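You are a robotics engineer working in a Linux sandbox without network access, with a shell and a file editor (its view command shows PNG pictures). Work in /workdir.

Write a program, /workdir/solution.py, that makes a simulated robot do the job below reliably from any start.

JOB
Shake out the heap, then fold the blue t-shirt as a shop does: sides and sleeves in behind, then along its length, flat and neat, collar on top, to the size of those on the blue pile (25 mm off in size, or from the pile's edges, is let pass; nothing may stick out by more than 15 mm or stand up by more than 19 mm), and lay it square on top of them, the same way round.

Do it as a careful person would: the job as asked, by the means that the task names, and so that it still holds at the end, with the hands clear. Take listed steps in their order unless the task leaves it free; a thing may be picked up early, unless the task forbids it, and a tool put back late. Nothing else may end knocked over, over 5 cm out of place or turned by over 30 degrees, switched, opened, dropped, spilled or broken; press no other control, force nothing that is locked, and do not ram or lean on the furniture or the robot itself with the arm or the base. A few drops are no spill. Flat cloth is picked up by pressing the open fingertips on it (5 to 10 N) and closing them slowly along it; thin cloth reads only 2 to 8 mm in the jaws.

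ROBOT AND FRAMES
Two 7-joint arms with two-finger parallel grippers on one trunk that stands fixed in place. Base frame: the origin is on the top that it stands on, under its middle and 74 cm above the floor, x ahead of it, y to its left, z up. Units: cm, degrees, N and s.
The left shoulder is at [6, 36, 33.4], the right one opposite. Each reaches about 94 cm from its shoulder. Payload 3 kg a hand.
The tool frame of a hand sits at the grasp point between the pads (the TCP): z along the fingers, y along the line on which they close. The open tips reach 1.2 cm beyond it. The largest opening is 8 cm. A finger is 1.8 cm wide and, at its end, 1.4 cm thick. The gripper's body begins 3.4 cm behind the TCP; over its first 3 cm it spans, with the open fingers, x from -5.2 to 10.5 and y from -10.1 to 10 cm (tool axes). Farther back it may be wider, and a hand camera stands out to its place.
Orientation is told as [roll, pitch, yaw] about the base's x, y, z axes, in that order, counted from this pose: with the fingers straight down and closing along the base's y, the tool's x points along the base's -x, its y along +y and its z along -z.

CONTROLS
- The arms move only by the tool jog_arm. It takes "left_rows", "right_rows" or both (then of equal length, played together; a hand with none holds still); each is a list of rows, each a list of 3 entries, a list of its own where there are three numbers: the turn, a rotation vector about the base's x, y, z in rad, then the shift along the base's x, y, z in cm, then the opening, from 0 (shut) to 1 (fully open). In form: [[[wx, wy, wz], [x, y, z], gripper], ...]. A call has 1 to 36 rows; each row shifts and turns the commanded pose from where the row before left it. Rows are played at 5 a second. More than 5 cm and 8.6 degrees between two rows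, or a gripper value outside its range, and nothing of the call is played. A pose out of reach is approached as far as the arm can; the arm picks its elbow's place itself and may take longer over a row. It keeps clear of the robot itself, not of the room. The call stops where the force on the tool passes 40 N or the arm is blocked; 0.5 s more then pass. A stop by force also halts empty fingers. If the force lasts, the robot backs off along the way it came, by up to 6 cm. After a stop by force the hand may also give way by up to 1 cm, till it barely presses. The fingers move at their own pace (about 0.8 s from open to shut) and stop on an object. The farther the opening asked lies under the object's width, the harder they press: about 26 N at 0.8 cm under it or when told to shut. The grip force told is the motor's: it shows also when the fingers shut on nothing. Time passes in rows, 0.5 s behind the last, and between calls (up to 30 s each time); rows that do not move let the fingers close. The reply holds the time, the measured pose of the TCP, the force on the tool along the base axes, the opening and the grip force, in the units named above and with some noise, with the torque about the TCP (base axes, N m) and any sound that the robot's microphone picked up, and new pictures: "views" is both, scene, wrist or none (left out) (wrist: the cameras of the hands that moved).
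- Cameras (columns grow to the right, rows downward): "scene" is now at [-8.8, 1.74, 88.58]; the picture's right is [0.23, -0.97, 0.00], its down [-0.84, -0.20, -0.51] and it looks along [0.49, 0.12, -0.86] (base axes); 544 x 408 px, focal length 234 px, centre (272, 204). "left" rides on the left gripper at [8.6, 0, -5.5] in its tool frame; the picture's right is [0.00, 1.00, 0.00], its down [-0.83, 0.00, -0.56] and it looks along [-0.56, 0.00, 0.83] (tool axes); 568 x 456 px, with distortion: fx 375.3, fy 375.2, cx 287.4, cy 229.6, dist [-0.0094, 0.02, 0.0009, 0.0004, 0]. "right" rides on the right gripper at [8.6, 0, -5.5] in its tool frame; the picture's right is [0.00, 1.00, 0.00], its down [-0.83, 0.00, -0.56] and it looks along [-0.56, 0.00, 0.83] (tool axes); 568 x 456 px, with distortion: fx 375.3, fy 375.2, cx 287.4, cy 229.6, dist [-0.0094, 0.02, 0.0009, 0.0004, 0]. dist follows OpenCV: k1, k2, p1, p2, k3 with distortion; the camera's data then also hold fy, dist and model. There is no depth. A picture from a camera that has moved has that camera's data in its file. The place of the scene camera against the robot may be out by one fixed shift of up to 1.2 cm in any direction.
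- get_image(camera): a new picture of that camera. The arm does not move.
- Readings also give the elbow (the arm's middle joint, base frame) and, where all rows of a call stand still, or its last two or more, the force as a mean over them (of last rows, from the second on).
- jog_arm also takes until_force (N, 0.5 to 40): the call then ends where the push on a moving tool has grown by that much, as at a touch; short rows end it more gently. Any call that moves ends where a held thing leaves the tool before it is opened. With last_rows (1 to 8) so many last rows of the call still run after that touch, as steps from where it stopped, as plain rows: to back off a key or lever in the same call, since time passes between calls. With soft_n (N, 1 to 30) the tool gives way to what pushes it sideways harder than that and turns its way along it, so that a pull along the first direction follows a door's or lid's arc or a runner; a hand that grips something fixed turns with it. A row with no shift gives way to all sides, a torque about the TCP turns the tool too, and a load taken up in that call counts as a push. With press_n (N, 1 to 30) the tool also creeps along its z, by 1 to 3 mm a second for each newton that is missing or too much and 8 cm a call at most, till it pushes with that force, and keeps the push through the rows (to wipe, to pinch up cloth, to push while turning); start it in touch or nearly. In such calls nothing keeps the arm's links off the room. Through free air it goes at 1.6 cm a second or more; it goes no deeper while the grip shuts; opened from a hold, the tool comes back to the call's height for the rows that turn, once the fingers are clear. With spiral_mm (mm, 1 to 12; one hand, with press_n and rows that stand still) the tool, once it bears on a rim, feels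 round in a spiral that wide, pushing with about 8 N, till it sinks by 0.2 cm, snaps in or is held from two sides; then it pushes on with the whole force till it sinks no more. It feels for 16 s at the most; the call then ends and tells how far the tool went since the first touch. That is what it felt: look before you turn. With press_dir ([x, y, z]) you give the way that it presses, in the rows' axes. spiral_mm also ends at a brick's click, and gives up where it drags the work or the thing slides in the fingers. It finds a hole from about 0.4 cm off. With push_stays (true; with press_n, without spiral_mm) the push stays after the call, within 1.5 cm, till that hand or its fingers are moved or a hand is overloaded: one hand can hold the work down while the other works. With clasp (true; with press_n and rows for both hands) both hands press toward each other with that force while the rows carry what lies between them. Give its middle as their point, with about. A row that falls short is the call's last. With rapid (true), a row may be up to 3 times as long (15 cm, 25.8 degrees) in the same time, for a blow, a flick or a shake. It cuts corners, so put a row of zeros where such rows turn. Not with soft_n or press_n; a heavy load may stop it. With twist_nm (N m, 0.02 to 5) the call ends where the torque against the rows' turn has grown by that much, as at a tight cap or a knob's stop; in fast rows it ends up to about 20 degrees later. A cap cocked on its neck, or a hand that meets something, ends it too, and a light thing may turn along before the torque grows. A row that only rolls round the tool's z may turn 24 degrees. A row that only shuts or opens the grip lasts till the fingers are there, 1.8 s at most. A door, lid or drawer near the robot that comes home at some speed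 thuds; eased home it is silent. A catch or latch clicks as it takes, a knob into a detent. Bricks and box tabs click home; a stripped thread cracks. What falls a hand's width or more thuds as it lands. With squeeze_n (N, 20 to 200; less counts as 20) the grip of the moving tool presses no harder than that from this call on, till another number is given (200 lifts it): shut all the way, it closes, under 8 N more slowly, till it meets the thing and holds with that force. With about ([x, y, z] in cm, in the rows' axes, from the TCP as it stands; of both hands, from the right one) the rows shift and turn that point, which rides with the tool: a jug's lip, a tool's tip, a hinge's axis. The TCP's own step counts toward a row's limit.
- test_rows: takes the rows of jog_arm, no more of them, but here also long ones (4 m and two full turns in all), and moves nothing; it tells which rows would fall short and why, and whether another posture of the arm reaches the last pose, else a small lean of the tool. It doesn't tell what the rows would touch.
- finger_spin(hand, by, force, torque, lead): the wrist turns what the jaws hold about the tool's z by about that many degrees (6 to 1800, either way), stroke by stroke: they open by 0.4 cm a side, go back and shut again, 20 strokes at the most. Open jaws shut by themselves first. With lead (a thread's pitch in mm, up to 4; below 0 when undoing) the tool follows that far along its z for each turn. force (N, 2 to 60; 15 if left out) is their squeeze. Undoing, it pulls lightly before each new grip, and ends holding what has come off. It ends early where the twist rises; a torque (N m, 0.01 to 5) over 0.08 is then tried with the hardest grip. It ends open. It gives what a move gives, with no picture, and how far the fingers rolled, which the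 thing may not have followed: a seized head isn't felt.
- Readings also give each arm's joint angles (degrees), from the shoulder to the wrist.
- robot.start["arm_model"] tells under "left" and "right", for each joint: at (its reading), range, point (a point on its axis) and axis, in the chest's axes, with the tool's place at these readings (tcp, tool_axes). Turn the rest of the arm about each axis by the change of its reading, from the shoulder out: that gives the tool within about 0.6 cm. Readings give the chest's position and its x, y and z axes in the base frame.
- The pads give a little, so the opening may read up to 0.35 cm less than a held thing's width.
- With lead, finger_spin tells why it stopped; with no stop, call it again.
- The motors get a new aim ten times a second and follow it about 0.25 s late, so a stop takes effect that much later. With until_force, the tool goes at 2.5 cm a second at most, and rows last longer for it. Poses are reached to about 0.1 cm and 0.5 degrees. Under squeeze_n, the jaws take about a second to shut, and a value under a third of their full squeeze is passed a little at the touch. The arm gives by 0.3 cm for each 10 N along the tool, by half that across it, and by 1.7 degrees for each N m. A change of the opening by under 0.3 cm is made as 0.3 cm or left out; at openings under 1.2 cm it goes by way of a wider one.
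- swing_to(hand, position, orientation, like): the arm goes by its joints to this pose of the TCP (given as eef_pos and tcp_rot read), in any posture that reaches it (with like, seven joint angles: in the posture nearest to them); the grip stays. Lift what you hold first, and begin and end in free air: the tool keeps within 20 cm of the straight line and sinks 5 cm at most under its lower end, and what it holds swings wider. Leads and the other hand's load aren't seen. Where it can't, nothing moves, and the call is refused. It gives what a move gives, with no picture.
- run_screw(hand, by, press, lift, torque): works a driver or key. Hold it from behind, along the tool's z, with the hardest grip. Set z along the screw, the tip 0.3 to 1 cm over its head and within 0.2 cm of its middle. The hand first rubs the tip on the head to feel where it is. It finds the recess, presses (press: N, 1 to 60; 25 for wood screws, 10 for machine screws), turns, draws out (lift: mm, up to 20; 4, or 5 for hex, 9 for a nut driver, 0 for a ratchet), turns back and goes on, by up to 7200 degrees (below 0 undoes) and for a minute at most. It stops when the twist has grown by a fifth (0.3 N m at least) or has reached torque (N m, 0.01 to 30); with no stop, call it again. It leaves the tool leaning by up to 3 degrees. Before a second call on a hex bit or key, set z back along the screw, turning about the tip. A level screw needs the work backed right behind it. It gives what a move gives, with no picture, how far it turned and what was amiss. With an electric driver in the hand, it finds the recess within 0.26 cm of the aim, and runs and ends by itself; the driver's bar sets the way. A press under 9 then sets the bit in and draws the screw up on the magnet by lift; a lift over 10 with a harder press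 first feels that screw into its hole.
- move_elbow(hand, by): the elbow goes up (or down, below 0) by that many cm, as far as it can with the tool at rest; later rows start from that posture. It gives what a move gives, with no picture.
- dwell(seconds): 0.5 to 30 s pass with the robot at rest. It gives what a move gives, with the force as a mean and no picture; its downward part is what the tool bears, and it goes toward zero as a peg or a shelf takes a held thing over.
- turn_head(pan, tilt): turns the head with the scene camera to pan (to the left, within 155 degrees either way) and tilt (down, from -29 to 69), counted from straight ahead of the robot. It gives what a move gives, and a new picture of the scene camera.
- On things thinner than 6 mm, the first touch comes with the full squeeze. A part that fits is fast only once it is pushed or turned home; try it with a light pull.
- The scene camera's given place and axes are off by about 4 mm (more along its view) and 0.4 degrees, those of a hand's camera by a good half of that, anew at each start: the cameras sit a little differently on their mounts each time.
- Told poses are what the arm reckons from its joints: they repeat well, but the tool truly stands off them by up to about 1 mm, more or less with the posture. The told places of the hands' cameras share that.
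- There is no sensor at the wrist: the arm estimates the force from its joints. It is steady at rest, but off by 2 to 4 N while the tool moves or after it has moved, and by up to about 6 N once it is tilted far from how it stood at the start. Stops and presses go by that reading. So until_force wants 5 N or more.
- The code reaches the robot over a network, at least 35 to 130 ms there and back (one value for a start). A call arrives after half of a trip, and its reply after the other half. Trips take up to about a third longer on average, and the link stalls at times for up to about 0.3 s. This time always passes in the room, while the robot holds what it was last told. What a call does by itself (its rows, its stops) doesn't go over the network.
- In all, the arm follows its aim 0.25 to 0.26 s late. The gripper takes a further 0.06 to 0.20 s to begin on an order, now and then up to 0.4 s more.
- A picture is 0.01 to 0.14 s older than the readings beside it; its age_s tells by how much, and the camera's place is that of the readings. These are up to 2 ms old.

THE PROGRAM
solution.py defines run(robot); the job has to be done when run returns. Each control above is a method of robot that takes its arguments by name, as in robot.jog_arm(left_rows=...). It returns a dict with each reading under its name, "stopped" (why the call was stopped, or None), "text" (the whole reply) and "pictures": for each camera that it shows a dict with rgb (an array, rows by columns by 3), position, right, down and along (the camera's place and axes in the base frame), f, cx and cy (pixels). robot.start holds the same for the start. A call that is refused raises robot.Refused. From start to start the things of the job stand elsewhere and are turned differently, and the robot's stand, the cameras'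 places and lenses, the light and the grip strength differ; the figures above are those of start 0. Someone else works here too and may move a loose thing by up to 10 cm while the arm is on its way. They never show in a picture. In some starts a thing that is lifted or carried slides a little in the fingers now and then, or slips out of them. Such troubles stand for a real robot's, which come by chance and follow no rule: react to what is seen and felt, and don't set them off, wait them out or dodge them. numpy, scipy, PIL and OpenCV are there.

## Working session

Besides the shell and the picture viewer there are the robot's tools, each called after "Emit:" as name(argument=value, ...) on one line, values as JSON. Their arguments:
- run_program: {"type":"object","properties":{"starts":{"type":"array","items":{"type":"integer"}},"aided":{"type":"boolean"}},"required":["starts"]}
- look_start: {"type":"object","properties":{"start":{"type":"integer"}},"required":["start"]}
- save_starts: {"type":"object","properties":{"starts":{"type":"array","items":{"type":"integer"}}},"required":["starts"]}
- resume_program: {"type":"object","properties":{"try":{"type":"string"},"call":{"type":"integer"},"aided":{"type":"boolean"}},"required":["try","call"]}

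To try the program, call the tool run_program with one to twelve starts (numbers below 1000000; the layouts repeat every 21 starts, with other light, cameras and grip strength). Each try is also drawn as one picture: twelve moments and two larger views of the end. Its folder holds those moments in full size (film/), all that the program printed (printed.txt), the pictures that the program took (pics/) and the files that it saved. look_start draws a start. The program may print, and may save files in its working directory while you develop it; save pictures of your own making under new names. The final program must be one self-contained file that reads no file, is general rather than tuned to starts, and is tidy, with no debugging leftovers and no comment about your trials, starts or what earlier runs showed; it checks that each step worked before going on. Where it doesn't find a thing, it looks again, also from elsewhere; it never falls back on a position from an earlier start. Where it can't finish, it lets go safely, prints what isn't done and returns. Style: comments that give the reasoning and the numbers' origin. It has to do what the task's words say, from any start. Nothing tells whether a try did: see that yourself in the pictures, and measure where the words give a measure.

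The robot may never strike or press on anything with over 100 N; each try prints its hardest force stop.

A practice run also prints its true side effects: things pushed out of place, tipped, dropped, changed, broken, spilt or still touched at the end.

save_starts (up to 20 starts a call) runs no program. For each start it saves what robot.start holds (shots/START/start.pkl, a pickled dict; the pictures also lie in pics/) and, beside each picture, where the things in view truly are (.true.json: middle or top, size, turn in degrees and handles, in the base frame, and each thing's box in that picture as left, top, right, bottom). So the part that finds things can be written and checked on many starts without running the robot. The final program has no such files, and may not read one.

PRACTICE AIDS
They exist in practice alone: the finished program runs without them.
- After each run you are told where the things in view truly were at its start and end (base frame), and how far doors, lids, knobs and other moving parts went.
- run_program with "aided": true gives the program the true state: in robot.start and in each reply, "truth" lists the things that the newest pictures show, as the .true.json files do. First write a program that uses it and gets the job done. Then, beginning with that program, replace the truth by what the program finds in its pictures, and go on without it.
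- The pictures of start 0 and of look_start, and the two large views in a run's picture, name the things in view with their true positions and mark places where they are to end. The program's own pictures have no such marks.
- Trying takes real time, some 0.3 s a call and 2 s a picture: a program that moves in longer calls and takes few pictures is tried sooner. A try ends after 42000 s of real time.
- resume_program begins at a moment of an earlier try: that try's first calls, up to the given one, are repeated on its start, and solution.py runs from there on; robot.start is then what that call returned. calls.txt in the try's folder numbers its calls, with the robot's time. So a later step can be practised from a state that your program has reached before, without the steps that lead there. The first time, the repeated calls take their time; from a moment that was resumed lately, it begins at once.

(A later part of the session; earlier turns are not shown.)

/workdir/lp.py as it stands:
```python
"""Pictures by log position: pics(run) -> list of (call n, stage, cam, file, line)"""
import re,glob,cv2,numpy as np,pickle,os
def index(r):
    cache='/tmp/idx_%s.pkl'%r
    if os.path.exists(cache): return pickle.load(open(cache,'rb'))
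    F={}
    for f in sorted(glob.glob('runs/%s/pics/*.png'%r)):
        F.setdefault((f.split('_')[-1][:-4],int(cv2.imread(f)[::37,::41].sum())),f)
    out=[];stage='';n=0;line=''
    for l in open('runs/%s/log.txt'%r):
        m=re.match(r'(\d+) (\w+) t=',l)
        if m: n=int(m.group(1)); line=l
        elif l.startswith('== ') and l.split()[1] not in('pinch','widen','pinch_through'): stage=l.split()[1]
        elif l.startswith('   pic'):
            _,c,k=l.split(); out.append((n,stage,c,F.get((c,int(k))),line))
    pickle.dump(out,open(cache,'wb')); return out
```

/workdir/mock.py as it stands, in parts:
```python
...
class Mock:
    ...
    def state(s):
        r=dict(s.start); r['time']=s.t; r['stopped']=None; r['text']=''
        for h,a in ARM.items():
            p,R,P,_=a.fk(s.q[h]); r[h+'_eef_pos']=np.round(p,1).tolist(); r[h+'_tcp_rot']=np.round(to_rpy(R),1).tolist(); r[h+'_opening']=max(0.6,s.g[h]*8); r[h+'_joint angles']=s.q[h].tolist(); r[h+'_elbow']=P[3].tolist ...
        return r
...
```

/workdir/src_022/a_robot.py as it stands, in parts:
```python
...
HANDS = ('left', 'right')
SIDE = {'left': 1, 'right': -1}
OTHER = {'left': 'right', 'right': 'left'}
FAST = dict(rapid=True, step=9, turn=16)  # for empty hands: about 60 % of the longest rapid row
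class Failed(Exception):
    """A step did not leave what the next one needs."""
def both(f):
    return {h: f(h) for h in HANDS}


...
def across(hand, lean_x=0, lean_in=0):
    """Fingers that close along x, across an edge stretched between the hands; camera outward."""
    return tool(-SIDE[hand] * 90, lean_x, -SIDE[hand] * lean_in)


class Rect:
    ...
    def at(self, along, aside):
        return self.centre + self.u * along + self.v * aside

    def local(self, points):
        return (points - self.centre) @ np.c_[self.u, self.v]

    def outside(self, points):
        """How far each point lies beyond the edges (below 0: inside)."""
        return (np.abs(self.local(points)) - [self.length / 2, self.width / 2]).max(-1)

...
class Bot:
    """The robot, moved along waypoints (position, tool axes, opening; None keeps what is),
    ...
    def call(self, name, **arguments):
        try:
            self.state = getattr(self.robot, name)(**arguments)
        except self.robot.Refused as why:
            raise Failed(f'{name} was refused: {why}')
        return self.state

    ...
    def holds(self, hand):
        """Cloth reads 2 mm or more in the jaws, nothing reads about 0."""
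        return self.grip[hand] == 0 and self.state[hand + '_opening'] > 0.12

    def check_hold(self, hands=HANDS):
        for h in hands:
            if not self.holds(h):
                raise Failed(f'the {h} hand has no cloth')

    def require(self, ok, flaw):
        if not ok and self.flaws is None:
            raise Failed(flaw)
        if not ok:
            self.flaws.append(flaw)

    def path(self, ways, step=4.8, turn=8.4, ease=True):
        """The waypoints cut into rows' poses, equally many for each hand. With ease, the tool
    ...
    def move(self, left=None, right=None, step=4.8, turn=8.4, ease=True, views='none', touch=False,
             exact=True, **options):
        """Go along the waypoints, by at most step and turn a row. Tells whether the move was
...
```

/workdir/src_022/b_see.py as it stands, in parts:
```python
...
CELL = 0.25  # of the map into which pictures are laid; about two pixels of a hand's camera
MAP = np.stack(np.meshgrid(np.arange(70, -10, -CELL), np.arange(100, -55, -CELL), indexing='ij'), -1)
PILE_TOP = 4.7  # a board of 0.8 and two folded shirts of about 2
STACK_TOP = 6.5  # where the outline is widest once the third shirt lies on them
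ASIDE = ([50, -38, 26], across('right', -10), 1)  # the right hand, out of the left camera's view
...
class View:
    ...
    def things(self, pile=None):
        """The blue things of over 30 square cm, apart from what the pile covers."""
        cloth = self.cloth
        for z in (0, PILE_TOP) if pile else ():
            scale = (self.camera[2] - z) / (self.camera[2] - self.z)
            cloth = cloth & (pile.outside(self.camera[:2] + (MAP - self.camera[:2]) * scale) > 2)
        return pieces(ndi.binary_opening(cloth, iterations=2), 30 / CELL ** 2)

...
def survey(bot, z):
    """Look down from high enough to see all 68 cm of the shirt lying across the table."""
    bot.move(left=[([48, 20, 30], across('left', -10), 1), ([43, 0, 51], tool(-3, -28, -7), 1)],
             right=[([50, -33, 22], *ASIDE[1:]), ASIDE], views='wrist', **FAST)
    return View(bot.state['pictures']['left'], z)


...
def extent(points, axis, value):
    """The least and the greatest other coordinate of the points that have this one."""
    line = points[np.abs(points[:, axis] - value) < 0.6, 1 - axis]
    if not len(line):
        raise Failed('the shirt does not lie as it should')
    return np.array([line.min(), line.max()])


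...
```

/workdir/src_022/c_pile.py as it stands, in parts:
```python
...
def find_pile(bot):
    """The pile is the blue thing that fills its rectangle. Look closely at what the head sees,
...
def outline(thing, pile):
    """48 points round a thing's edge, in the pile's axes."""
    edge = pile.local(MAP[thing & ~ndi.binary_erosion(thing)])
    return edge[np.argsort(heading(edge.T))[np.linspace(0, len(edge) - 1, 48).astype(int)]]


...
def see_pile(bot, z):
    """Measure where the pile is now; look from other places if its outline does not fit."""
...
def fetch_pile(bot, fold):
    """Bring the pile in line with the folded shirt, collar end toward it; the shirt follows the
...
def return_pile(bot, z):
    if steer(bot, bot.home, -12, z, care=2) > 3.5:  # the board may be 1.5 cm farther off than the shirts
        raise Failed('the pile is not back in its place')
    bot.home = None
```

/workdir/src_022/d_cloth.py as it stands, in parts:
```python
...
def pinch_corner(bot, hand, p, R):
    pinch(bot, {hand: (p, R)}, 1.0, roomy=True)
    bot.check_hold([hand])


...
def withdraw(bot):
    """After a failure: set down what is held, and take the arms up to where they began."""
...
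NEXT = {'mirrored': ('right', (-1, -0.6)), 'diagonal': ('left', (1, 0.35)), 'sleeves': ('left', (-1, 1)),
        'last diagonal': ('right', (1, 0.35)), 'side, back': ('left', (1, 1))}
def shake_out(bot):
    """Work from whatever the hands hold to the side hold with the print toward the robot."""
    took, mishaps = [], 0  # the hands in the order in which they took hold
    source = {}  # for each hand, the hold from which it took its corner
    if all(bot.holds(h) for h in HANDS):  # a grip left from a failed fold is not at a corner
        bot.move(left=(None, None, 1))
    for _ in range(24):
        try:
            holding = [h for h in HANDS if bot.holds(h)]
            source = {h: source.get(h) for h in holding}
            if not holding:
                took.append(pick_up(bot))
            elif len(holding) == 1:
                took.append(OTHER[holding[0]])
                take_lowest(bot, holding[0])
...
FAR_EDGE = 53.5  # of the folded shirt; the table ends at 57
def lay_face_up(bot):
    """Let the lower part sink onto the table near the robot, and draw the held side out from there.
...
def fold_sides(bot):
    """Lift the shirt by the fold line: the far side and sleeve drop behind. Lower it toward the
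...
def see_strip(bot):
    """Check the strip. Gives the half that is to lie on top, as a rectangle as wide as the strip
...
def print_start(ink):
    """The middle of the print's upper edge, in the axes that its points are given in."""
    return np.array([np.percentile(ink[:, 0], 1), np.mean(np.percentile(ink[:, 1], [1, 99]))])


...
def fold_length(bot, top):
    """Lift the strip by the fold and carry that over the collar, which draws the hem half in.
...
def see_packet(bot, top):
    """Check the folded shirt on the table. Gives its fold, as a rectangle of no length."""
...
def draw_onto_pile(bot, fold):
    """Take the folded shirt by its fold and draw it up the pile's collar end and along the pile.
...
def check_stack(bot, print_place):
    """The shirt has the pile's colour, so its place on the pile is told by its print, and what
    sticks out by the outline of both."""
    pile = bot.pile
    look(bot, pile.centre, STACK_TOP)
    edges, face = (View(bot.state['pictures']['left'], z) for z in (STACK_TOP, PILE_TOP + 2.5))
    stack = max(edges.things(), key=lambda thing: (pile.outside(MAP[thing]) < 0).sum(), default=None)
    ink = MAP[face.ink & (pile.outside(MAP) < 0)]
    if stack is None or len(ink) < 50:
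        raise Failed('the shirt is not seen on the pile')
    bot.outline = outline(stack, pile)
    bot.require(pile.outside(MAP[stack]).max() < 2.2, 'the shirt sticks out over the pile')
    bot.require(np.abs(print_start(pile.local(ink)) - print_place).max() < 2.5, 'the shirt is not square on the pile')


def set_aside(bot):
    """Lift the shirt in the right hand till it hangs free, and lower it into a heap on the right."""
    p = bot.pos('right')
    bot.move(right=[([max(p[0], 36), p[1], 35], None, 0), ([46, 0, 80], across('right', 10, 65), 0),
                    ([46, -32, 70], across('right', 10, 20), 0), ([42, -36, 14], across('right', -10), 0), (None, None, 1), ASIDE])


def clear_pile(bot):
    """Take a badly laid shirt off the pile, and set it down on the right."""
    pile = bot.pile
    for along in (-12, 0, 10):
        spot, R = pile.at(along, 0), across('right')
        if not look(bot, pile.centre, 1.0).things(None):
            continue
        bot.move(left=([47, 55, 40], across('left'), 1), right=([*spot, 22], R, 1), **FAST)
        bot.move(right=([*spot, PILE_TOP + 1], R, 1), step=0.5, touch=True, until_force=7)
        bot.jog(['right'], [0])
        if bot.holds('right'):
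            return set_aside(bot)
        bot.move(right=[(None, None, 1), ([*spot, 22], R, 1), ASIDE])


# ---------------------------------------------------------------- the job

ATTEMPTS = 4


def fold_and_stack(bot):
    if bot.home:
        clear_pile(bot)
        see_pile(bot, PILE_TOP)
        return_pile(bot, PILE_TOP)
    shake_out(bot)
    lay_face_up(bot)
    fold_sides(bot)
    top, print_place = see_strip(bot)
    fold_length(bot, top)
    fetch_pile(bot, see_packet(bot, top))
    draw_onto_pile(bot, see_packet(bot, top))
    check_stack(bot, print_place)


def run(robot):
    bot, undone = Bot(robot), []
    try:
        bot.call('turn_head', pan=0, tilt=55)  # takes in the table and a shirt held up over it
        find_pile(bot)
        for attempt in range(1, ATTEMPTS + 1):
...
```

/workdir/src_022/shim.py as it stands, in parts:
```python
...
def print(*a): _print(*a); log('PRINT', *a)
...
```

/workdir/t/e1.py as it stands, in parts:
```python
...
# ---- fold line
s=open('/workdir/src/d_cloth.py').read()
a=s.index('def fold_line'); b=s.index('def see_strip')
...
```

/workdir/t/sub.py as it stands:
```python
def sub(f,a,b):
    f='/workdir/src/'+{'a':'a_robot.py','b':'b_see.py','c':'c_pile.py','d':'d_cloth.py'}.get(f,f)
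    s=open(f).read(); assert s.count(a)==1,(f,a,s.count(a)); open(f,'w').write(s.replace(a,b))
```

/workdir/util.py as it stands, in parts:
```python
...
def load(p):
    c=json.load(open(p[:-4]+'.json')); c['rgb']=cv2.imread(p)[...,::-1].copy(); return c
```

View /tmp/m.png

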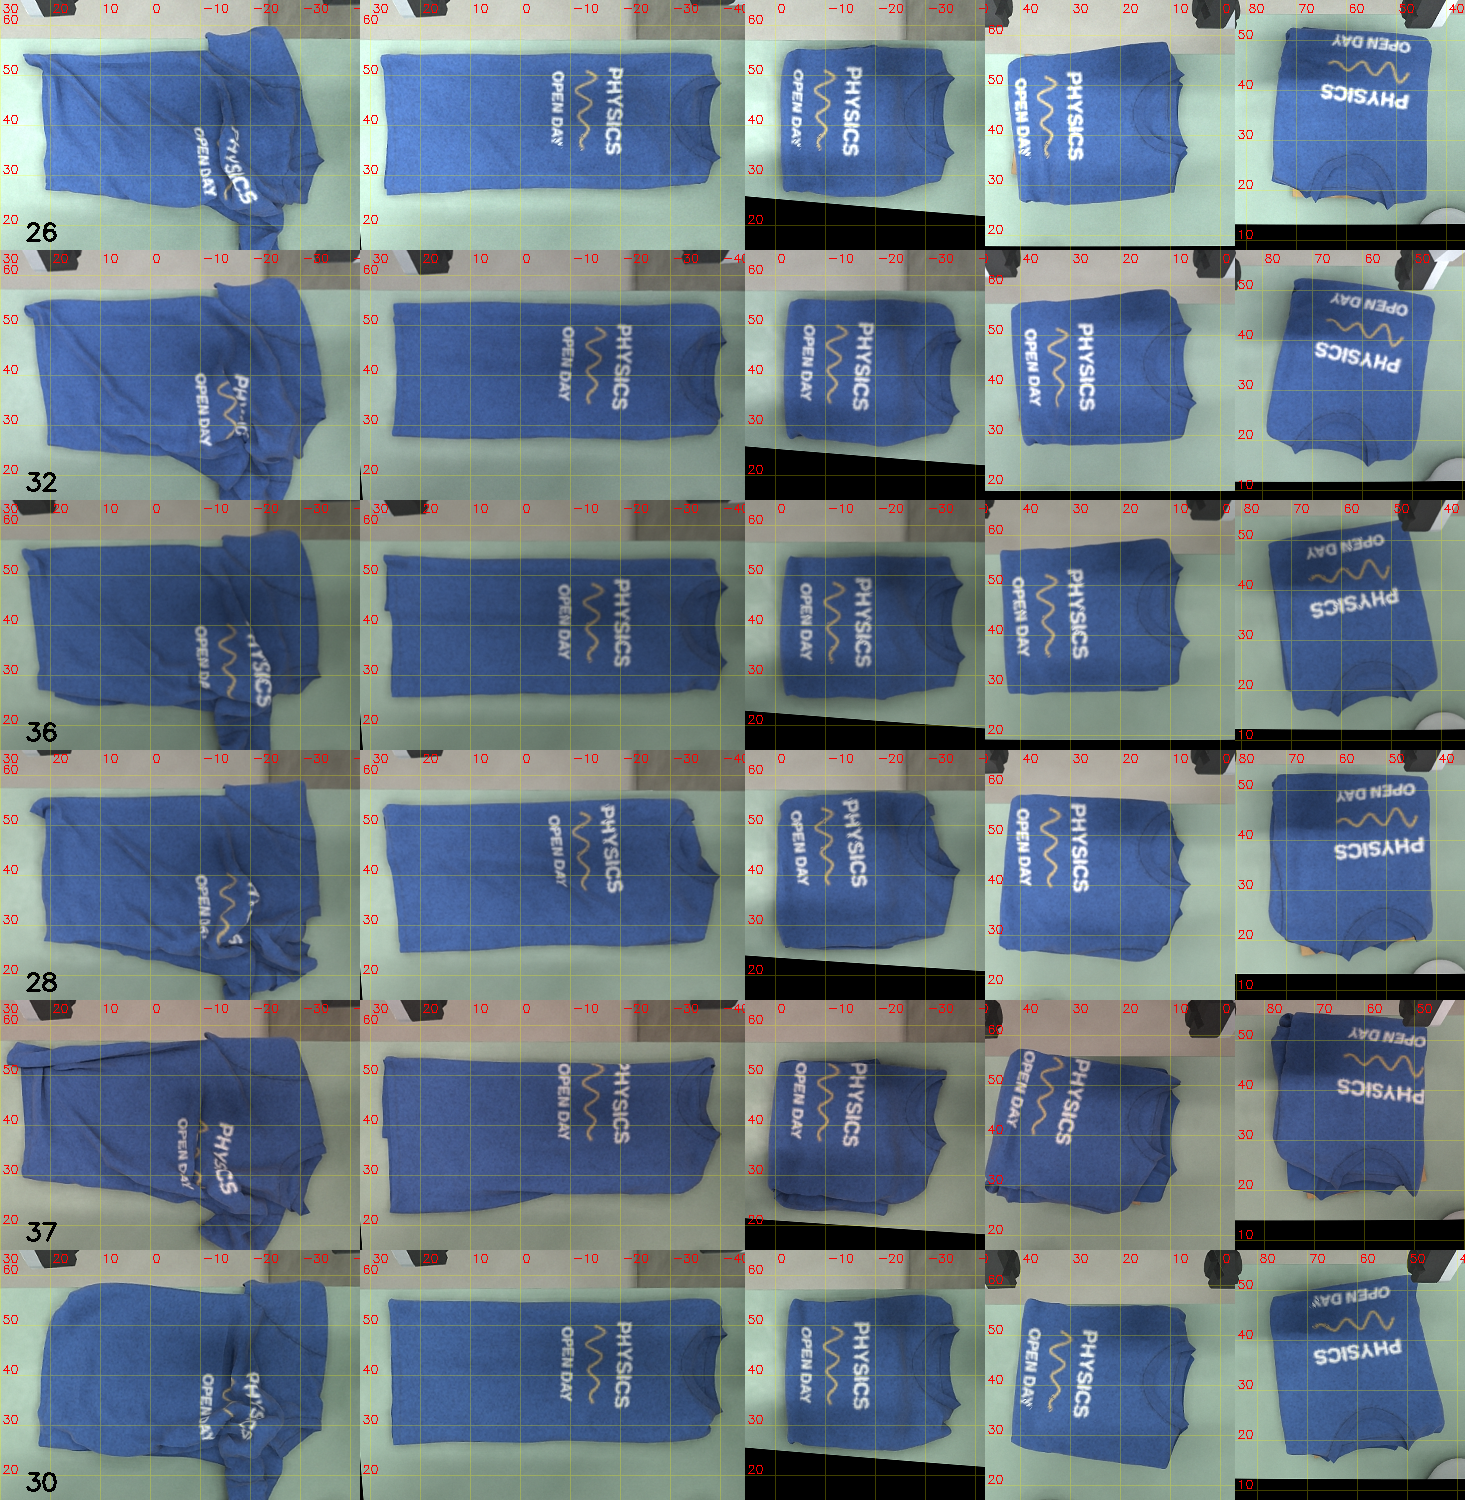

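```bash
cd /workdir/t; python3 - <<'E'
from sub import sub
sub('d','''    long = span > 62  # a side is taut at 60 or less, the two sleeves at 65 or more
''','''    long = span > 62  # a side is taut at 61 or less, a diagonal at 67 or more
''')
sub('d','''    edge = depth[depth > 0.7 * lowest]
    if long and lowest > 37 and len(edge) > 42:
        # Between the sleeves hangs the hem, level. Under a diagonal, the edge rises about 8 cm
        # toward the hand that has the sleeve.
        left, middle, right = (np.median(third) for third in np.array_split(edge, 3))
        if abs(left - right) > 3.5:
            return 'diagonal' if left > right else 'mirrored', lowest
        if lowest > 44 and len(edge) > 58:
            return 'sleeves', middle
''','''    # Between the sleeves hangs the hem, level, over two thirds of the span.
    if span > 57 and lowest > 40 and (depth > 0.85 * lowest).sum() > max(50, 0.87 * (depth > 0.6 * lowest).sum()):
        return 'sleeves', at(50)
    # Under a diagonal hangs the free sleeve, whose end makes a step of 20 cm on the hem's side.
    steps = depth[6:] - depth[:-6]
    left, right = steps[20:40].max(), -steps[55:75].min()
    if long and lowest > 32 and max(left, right) > 15:
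        return 'diagonal' if left > right else 'mirrored', lowest
''')
sub('d','''                if hold == 'tangled':  # the hand that has more layers lets go
                    bot.move(**{max(HANDS, key=lambda h: bot.state[h + '_opening']): (None, None, 1)})
                    continue
                if hold == 'diagonal' and source['left'] in ('sleeves', 'side, back'):
                    hold = 'last diagonal'
                hand, toward = NEXT.get(hold, (None, None))
                if hand is None or took[-3:] == [hand] * 3:  # the older grip may be a poor one
                    hand, hold = OTHER[took[-1]], 'other'
                    toward = (-1, 0.6 * SIDE[hand])
                took.append(hand)
''','''                if hold == 'diagonal' and source['left'] in ('sleeves', 'side, back'):
                    hold = 'last diagonal'
                hand, toward = NEXT.get(hold, (None, None))
                if hand is None or took[-3:] == [hand] * 3:  # one grip is poor: renew them, the older first
                    bot.move(**{OTHER[took[-1]]: (None, None, 1)})
                    continue
                took.append(hand)
''')
sub('d','''    if lowest < 24:  # even folded in half, the shirt would hang lower
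        return 'tangled', lowest
''','')
sub('d','''{'left': 53, 'right': 58}
    bot.move(**both(lambda h: [([25, y[h], 57 + lead[h]], across(h, -40, 10), 0),
                               ([25, y[h], 32 + lead[h]], across(h, -42, 5), 0),
                               ([25 + lead[h] / 2, y[h], 25 + lead[h] / 2], across(h, -42, 5), 0),''','''{'left': 50, 'right': 54.5}
    bot.move(**both(lambda h: [([22, y[h], 57 + lead[h]], across(h, -40, 10), 0),
                               ([22, y[h], 32 + lead[h]], across(h, -42, 5), 0),
                               ([22 + lead[h] / 2, y[h], 25 + lead[h] / 2], across(h, -42, 5), 0),''')
sub('d','''    """The ends of the line on which the far side folds. The body is 48 wide and the pile 27.5, so at
    the hem the line runs 10.8 inside the side seam, with the bend. The shoulder has no such edge and lies askew:
    there the line passes 22.3 from the sleeve's outer corner, along the shoulder's outline."""''','''    """The ends of the line on which the far side folds. The body is 48 wide and the pile 27.5, so at
    the hem the line runs 10.2 inside the side seam. The shoulder has no such edge and lies askew:
    there the line passes 23.5 from the sleeve's outer corner, along the shoulder's outline."""''')
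sub('d','points[:, 0] > 38, 1]','points[:, 0] > 35, 1]')
sub('d','axis=1) - 22.3) < 0.3]','axis=1) - 23.5) < 0.3]')
sub('d','seam > 49 and cuff[0] > 53','seam > 46 and cuff[0] > 49.5')
sub('d','''np.array([seam - 10.8, extent(points, 0, seam - 10.8)[1]])''','''np.array([seam - 10.2, extent(points, 0, seam - 10.2)[1]])''')
sub('d','''    # The bends of the two folds take up about 2 cm of what hangs.
    near, hanging = FAR_EDGE - bot.pile.width - 2.1, bot.pile.width + 1.7
''','''    # The bends of the two folds take up 2.8 cm of what hangs, and the later steps give 2.5 of it back.
    near, hanging = FAR_EDGE - bot.pile.width - 0.7, bot.pile.width + 0.3
''')
sub('d','''abs(np.median(widths) - pile.width) < 2.3''','''abs(np.median(widths) + SPREAD - pile.width) < 2''')
sub('d','''FAR_EDGE = 53.5  # of the folded shirt; the table ends at 57
''','''FAR_EDGE = 53.5  # of the folded shirt; the table ends at 57
SPREAD = 2.5  # by which the strip widens as it is folded and carried, when its bends open
''')
E
cd ..; grep -n "tangled" -r src/; for d in runs/02*; do grep -H "hold_up ('tangled" $d/log.txt; done; python3 wd.py 021 022
```

```text
021/12  strip [25.3 25.  24.7 24.5 25.  25.5] L67.8 packet [25.5 26.  28.  26.5] L33.8 | stack far [1.7 1.7 0.7 0.2] near [-0.7 -0.7  0.  -0.2] ends [-0.8  0.8]
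021/14  strip [24.3 24.3 23.7 23.2 24.  26. ] L67.8 packet [25.8 26.7 25.7 24.5] L34.5 | stack far [ 0.1  0.1 -0.4 -0.2] near [ 0.6  0.6 -0.4 -0.9] ends [-0.5  0.2]
021/19  strip [24.3 25.3 25.5 25.8 26.  24.8] L65.5 packet [24.8 26.  27.  26.8] L34.2 | stack far [0.3 0.6 0.2 0.1] near [-0.7 -0.2  0.2  0.3] ends [-0.8  1.1]
021/20  strip [25.5 25.3 24.7 24.2 24.  23.8] L68.2 packet [25.8 26.5 26.5 26. ] L34.0 | stack far [ 0.8  0.5 -0.6 -0.5] near [ 0.1  0.1 -0.3 -0.4] ends [-0.7 -0. ]
021/3   strip [24.5 24.  23.7 23.5 24.  24.8] L69.0 packet [25.8 26.5 25.7 25. ] L35.0 | stack far [ 1.3  0.9 -0.4  0. ] near [-0.5 -0.3 -1.  -1.2] ends [-0.7  0.9]
022/23  strip [26.8 26.8 26.7 27.  29.  30. ] L67.8 packet [28.  29.  31.5 29.2] L35.2 | stack far [1.2 1.9 1.7 1.2] near [2.1 2.2 1.9 0.8] ends [-0.6  0.8]
022/25  strip [27.3 27.3 26.  26.2 27.5 30. ] L67.8 packet [27.8 29.  29.7 27.8] L34.5 | stack far [ 0.8  0.8 -0.1  0.1] near [1.  2.2 1.4 0.3] ends [0.1 0.5]
022/26  strip [26.  26.5 26.5 26.8 26.8 27.8] L67.8 packet [27.  28.5 29.7 28.5] L34.2 | stack far [2.  1.8 0.8 0.5] near [0.8 1.3 1.6 0.9] ends [-0.4  0.3]
022/28  strip [27.3 28.5 29.  28.2 29.  28.8] L67.0 packet [28.  29.5 31.  30.2] L36.2 | stack far [1.7 1.9 2.  2. ] near [1.5 2.3 1.5 1.5] ends [0.6 1.4]
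022/30  strip [27.8 28.3 27.7 27.2 28.  28.8] L67.2 packet [29.3 30.5 29.7 28.8] L34.8 | stack far [3.  2.8 1.2 0.9] near [1.1 1.2 0.9 0.6] ends [-0.7  0.5]
022/32  strip [26.  26.5 26.5 26.5 27.  26.3] L66.2 packet [26.5 27.7 28.5 27.8] L35.0 | stack far [1.2 1.3 0.4 0.5] near [1.1 1.3 1.2 0.4] ends [-0.   0.8]
022/36  strip [26.  26.5 26.5 27.  27.  28. ] L68.2 packet [26.  26.7 28.2 27.8] L36.5 | stack far [1.1 0.8 0.5 0.6] near [0.3 0.7 0.3 0.1] ends [-0.1  1.1]
022/37  strip [25.8 26.  25.5 26.2 29.8 31. ] L67.2 packet [25.7 27.5 29.5 29.8] L35.5 | stack far [-0.4 -0.   0.4  0. ] near [-0.8  1.5  0.8  0.9] ends [-0.8  3.1]
022/39  strip [26.8 26.8 26.5 26.  26.5 27.5] L67.2 packet [28.3 29.  29.2 27.2] L35.2 | stack far [3.2 2.5 0.9 0.1] near [1.1 1.  1.  0.6] ends [0.2 0.3]
```

```bash
cd /workdir; grep -H "^--> \(return_pile\|check_stack\|see_strip\|see_packet\)" runs/02[12]_start*/log.txt | sed -e 's/runs\///; s/_start/\//; s/\/log.txt:-->//' | sed -E 's/ (None|Rect\(.*\)|\(Rect.*\]\)\)) / /' | awk '{k=$1; if(k!=p){printf "\n%s",k; p=k}; match($0,/top_z [0-9.]+/); printf " %s=%s",$2,substr($0,RSTART+6,RLENGTH-6)}'; echo; cat hs.py | head -50; python3 hs.py 022 end 23 26 30 32 36 39
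```

```text
021/12 see_strip=2.5 see_packet=4.5 see_packet=4.5 check_stack=8.1
021/13 see_strip=2.9 see_packet=4.4 see_packet=4.4
021/14 see_strip=3.1 see_packet=4.5 see_packet=4.5
021/19 see_strip=3.2 see_packet=4.5 see_packet=4.5
021/20 see_strip=2.5 see_packet=4.6 see_packet=4.6 check_stack=8.5 return_pile=8.4
021/3 see_strip=2.8 see_packet=5.0 see_packet=5.0
021/6 see_strip=3.6 see_packet=5.6 see_packet=5.6
022/23 see_strip=2.8 see_packet=4.6 see_packet=4.6 check_stack=7.9 return_pile=7.9
022/25 see_strip=2.6 see_packet=4.2 see_packet=4.2 check_stack=8.6 return_pile=8.7
022/26 see_strip=2.7 see_packet=4.1 see_packet=4.1 check_stack=8.6 return_pile=8.5
022/28 see_strip=4.3 see_packet=4.2 see_packet=4.2 check_stack=9.3 return_pile=9.4
022/30 see_strip=3.3 see_packet=4.7 see_packet=4.7 check_stack=8.0 return_pile=8.0
022/32 see_strip=2.4 see_packet=4.0 see_packet=4.0 check_stack=8.6 return_pile=8.6
022/36 see_strip=2.3 see_packet=4.0 see_packet=4.0 check_stack=7.9 return_pile=7.9
022/37 see_strip=3.0 see_packet=4.4 see_packet=4.4 check_stack=8.3 return_pile=8.1
022/39 see_strip=2.6 see_packet=4.6 see_packet=4.6 check_stack=8.2 return_pile=8.2
"""height maps from the stereo pairs: hs.py RUN which starts..."""
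import sys,re,numpy as np,cv2
from lp import index
from util import *
from stereo import heights
def pairs(r,which):
    I={x[0]:x[3] for x in index(r) if x[2]=='left'}
    N=[int(l.split()[2]) for l in open('runs/%s/log.txt'%r) if l.startswith('STEREO '+which)]
    return [load(I[n]) for n in N[-2:]] if len(N)>=2 else None
if __name__=='__main__':
  rows=[]
  for s in sys.argv[3:]:
    P=pairs('%s_start%s'%(sys.argv[1],s),sys.argv[2])
    if not P: continue
    c=(np.array(P[0]['position'])+P[1]['position'])/2
    z0=0 if sys.argv[2] in('strip','packet') else 4.7
    xr,yr=(c[0]-21,c[0]+24),(c[1]-26,c[1]+18)
    if sys.argv[2]=='strip': xr,yr=(22,60),(-42,30)
    zs=np.arange(z0-1,z0+6.5,0.1); H,C,inf=heights(*P,xr,yr,zs)
    im=cv2.applyColorMap(np.clip((H-z0)/5*255,0,255).astype(np.uint8),cv2.COLORMAP_TURBO); im[C<0.3]=0
    for i in range(15,H.shape[0],22):
        for j in range(10,H.shape[1]-10,28):
            if C[i,j]>0.3: cv2.putText(im,'%d'%round((H[i,j]-z0)*10),(j-8,i+4),0,0.33,(255,255,255),1)
    t=np.clip(top(P[1],xr,yr,0.15,z0+2)*1.3,0,255).astype(np.uint8); cv2.putText(t,s,(25,280),0,0.8,(0,0,0),2)
    rows.append(np.hstack([t,im]))
  n=2 if sys.argv[2]!='strip' else 1
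  while len(rows)%n: rows.append(rows[0]*0)
  cv2.imwrite('/tmp/m.png',np.vstack([np.hstack(rows[i:i+n]) for i in range(0,len(rows),n)]))
```

View /tmp/m.png

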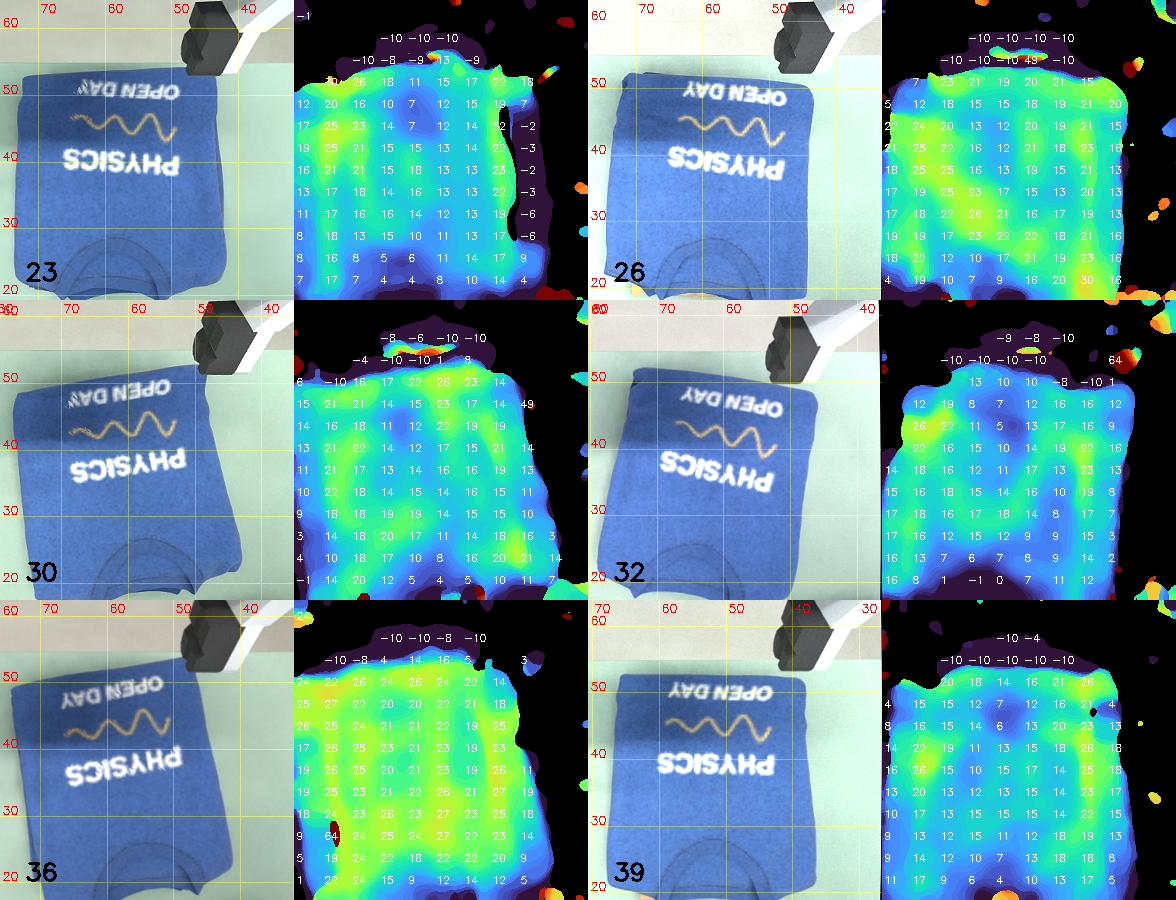

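```bash
cd /workdir; for s in 23 25; do grep -B9 -A14 "A push went wrong" runs/022_start$s/log.txt | grep -v "^   " | cut -c1-420; echo; done
```

```text
== slide_pile [ 90.   10.    1.7 -26. ]
130 jog_arm t=373.8 real=2 L [44.83, 20.42, 17.02] [-1, 38, -62] 7.97 F [-0.4, 0.8, 2.0] E [19, 30, 63] R [50.02, -37.92, 25.96] [10, 0, 90] 7.99 F [-1.9, -0.8, -0.1] E [10, -37, 66] 
131 jog_arm t=375.5 real=1 L [44.54, 20.66, 7.98] [-2, 38, -62] 7.97 F [0.3, -0.2, 1.9] E [25, 29, 59] R [50.01, -37.93, 25.96] [10, 0, 90] 7.99 F [-2.5, -0.4, 0.2] E [10, -37, 66] 
132 jog_arm t=378.6 real=2 L [44.56, 20.7, 1.63] [-2, 38, -62] 7.97 F [-0.2, 0.4, 2.3] E [28, 27, 56] R [50.01, -37.93, 25.96] [10, 0, 90] 7.99 F [-2.8, -0.3, 0.1] E [10, -37, 66] 
133 jog_arm t=382.3 real=76 L [33.22, 30.59, 1.73] [-2, 38, -80] 7.97 F [2.0, -1.1, 3.9] E [23, 30, 61] R [50.01, -37.93, 25.96] [10, 0, 90] 7.99 F [-2.4, -0.4, 0.0] E [10, -37, 66] stopped in row 16 (left hand): the force on the tool passed its limit at 40 N (the readings are from after the stop); the commanded pose is now the measured one
PRINT A push went wrong: stopped in row 16 (left hand): the force on the tool passed its limit at 40 N (the readings are from after the stop); the commanded pose is now the measured one
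== withdraw
134 jog_arm t=383.1 real=18 L [33.25, 30.57, 1.74] [-2, 38, -80] 7.97 F [2.0, -1.1, 3.9] E [23, 30, 61] R [50.01, -37.93, 25.96] [10, 0, 90] 7.99 F [-2.6, -0.7, -0.2] E [10, -37, 66] 
135 jog_arm t=383.9 real=16 L [33.24, 30.57, 1.74] [-2, 38, -80] 7.97 F [2.0, -1.1, 4.1] E [23, 30, 61] R [50.01, -37.93, 25.96] [10, 0, 90] 7.99 F [-2.2, -0.6, 0.0] E [10, -37, 66] 
136 jog_arm t=385.4 real=36 L [33.22, 30.63, 22.04] [-2, 38, -80] 7.97 F [1.2, -0.4, 1.0] E [1, 36, 66] R [50.01, -37.93, 25.96] [10, 0, 90] 7.99 F [-1.9, -1.5, -0.2] E [10, -37, 66] 
137 swing_to t=387.4 real=22 L [58.54, 23.48, 36.38] [0, 0, 0] 7.97 F [-1.1, -1.7, 0.7] E [13, 34, 65] R [50.02, -37.93, 25.96] [10, 0, 90] 7.99 F [-1.9, -1.6, -0.3] E [10, -37, 66] 
138 swing_to t=390.2 real=2 L [58.53, 23.5, 36.38] [0, 0, 0] 7.97 F [-1.6, -1.3, 0.6] E [13, 34, 65] R [58.79, -37.54, 31.15] [0, 0, 0] 7.99 F [0.2, 0.1, 1.1] E [13, -36, 65] 
== see_pile 6.5
139 jog_arm t=392.1 real=2 L [48.22, 45.87, 44.98] [0, 34, 0] 7.97 F [1.4, -0.4, 1.3] E [14, 37, 65] R [50.03, -38.01, 26.01] [10, 0, 90] 7.99 F [-0.5, 1.7, 0.9] E [10, -37, 66] 

== slide_pile [-180.    28.5    3.1   24.7]
97 jog_arm t=268.6 real=1 L [49.95, 76.97, 17.16] [-1, 38, 63] 7.99 F [-0.4, -0.3, 1.4] E [26, 56, 51] R [50.02, -38.01, 25.93] [10, 0, 90] 7.99 F [0.3, 0.0, 0.2] E [10, -36, 66] 
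98 jog_arm t=269.5 real=1 L [49.77, 76.46, 7.92] [-1, 38, 63] 7.99 F [-0.5, 0.7, 1.3] E [27, 57, 47] R [50.03, -37.99, 25.93] [10, 0, 90] 7.99 F [0.3, -0.2, 0.5] E [10, -36, 66] 
99 jog_arm t=272.8 real=2 L [49.73, 76.43, 1.66] [-2, 38, 63] 7.99 F [1.2, 0.1, 1.3] E [28, 58, 44] R [50.03, -37.99, 25.93] [10, 0, 90] 7.99 F [0.4, -0.1, 0.4] E [10, -36, 66] 
100 jog_arm t=279.0 real=11 L [36.11, 44.77, 1.73] [-1, 38, 87] 7.99 F [0.2, 2.1, 0.9] E [22, 46, 60] R [50.02, -38.0, 25.93] [10, 0, 90] 7.99 F [0.2, -0.1, 0.5] E [10, -36, 66] stopped in row 27 (left hand): the force on the tool passed its limit at 40 N (the readings are from after the stop); the commanded pose is now the measured one
PRINT A push went wrong: stopped in row 27 (left hand): the force on the tool passed its limit at 40 N (the readings are from after the stop); the commanded pose is now the measured one
== withdraw
101 jog_arm t=279.7 real=1 L [36.13, 44.8, 1.74] [-1, 38, 87] 7.99 F [0.2, 2.1, 0.9] E [22, 46, 60] R [50.03, -38.0, 25.93] [10, 0, 90] 7.99 F [0.3, -0.1, 0.5] E [10, -36, 66] 
102 jog_arm t=280.5 real=1 L [36.13, 44.8, 1.74] [-1, 38, 87] 7.99 F [0.3, 2.1, 0.7] E [22, 46, 60] R [50.03, -38.0, 25.93] [10, 0, 90] 7.99 F [0.3, -0.1, 0.5] E [10, -36, 66] 
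103 jog_arm t=282.0 real=1 L [36.1, 44.8, 22.08] [-1, 38, 87] 7.99 F [-0.9, 0.7, 0.8] E [4, 35, 66] R [50.03, -37.98, 25.93] [10, 0, 90] 7.99 F [0.4, -0.1, 0.2] E [10, -36, 66] 
104 swing_to t=284.5 real=2 L [66.06, 15.86, 30.08] [0, 0, 0] 7.99 F [2.0, 0.9, -0.7] E [22, 32, 61] R [50.03, -37.98, 25.94] [10, 0, 90] 7.99 F [0.8, -0.5, 0.2] E [10, -36, 66] 
105 swing_to t=287.6 real=2 L [66.07, 15.85, 30.08] [0, 0, 0] 7.99 F [2.4, 0.4, -0.6] E [22, 32, 61] R [49.61, -28.03, 30.78] [0, 0, 0] 7.99 F [-0.2, -0.3, -1.4] E [5, -35, 66] 
== see_pile 4.7
106 jog_arm t=289.4 real=2 L [50.92, 37.98, 45.08] [0, 34, 0] 7.99 F [0.4, -1.4, -0.1] E [16, 36, 64] R [49.99, -37.93, 25.91] [10, 0, 90] 7.99 F [0.3, -1.1, 0.9] E [10, -37, 66] 
```

```bash
cd /workdir/t; python3 - <<'E'
from sub import sub
s=open('/workdir/src/d_cloth.py').read()
a=s.index('def set_aside(bot):')
s=s[:a]+'''def clear_pile(bot):
    """Take a badly laid shirt away from the pile, and let it down in a heap on the right. It is
    taken by what lies beside the pile, or else from on top."""
    R = across('right')
    for along in (-8, 0, 8):
        beside = [thing for thing in survey(bot, 1.0).things(bot.pile) if thing.sum() * CELL ** 2 > 150]
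        x, y, z = *bot.pile.at(along, 0), PILE_TOP + 1.5
        if beside:
            x, y, z = *MAP.reshape(-1, 2)[ndi.distance_transform_edt(beside[0]).argmax()], 1.5
        try:
            bot.move(left=([47, 55, 40], across('left'), 1), right=([x, y, 22], R, 1), **FAST)
            pinch_corner(bot, 'right', [x, y, z], R)
            bot.move(right=[([max(x, 36), y, 35], None, 0), ([46, 0, 80], across('right', 10, 65), 0),
                            ([46, -28, 70], across('right', 10, 20), 0), ([42, -30, 14], across('right', -10), 0)])
            bot.check_hold(['right'])
            bot.move(right=[(None, None, 1), (None, None, 1), ASIDE])
            return
        except Failed as why:
            print('Taking the shirt off again:', why)
            withdraw(bot)
    raise Failed('the shirt could not be taken off the pile')


# ---------------------------------------------------------------- the job

ATTEMPTS = 4


def fold_and_stack(bot):
    if bot.home:  # the pile is in the way of the unfolded shirt
        see_pile(bot, PILE_TOP)
        return_pile(bot, PILE_TOP)
    shake_out(bot)
    lay_face_up(bot)
    fold_sides(bot)
    top, print_place = see_strip(bot)
    fold_length(bot, top)
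    fetch_pile(bot, see_packet(bot, top))
    fold = see_packet(bot, top)
    try:
        draw_onto_pile(bot, fold)
        check_stack(bot, print_place)
    except Failed:
        withdraw(bot)
        clear_pile(bot)
        raise


def run(robot):
    bot, undone, z = Bot(robot), [], PILE_TOP
    try:
        bot.call('turn_head', pan=0, tilt=55)  # takes in the table and a shirt held up over it
        find_pile(bot)
        for attempt in range(1, ATTEMPTS + 1):
            bot.flaws = undone if attempt == ATTEMPTS else None
            try:
                fold_and_stack(bot)
                z = STACK_TOP
                break
            except Failed as why:
                print(f'Attempt {attempt} failed: {why}')
                if bot.home or attempt == ATTEMPTS or not any(bot.holds(h) for h in HANDS):
                    withdraw(bot)
        else:
            undone.append('the shirt is not folded and laid on the pile')
        if bot.home:
            return_pile(bot, z)
    except Failed as why:
        undone.append(str(why))
        withdraw(bot)
    print('Not done: ' + '; '.join(undone) if undone else 'The shirt lies folded on the pile.')
'''
open('/workdir/src/d_cloth.py','w').write(s)
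sub('d','''    bot.outline = outline(stack, pile)
    bot.require(pile.outside(MAP[stack]).max() < 2.2, 'the shirt sticks out over the pile')
    bot.require(np.abs(print_start(pile.local(ink)) - print_place).max() < 2.5, 'the shirt is not square on the pile')
''','''    bot.require(pile.outside(MAP[stack]).max() < 2.3, 'the shirt sticks out over the pile')
    bot.require(np.abs(print_start(pile.local(ink)) - print_place).max() < 2.5, 'the shirt is not square on the pile')
    bot.outline = outline(stack, pile)
''')
sub('d','for _ in range(24):','for _ in range(16):  # twice the longest regular way')
E
cd ..; cat t/mock.py | head -90; python3 - <<'E'
import sys; sys.path.insert(0,'/workdir'); sys.path.insert(0,'/workdir/t')
from util import *
import cv2,glob
f=sorted(glob.glob('/workdir/runs/022_start26/pics/*scene.png'))[3]
c=load(f); cv2.imwrite('/tmp/m.png',top(c,(-15,70),(-70,100),0.2,0))
E
```

```text
cat: t/mock.py: No such file or directory
```

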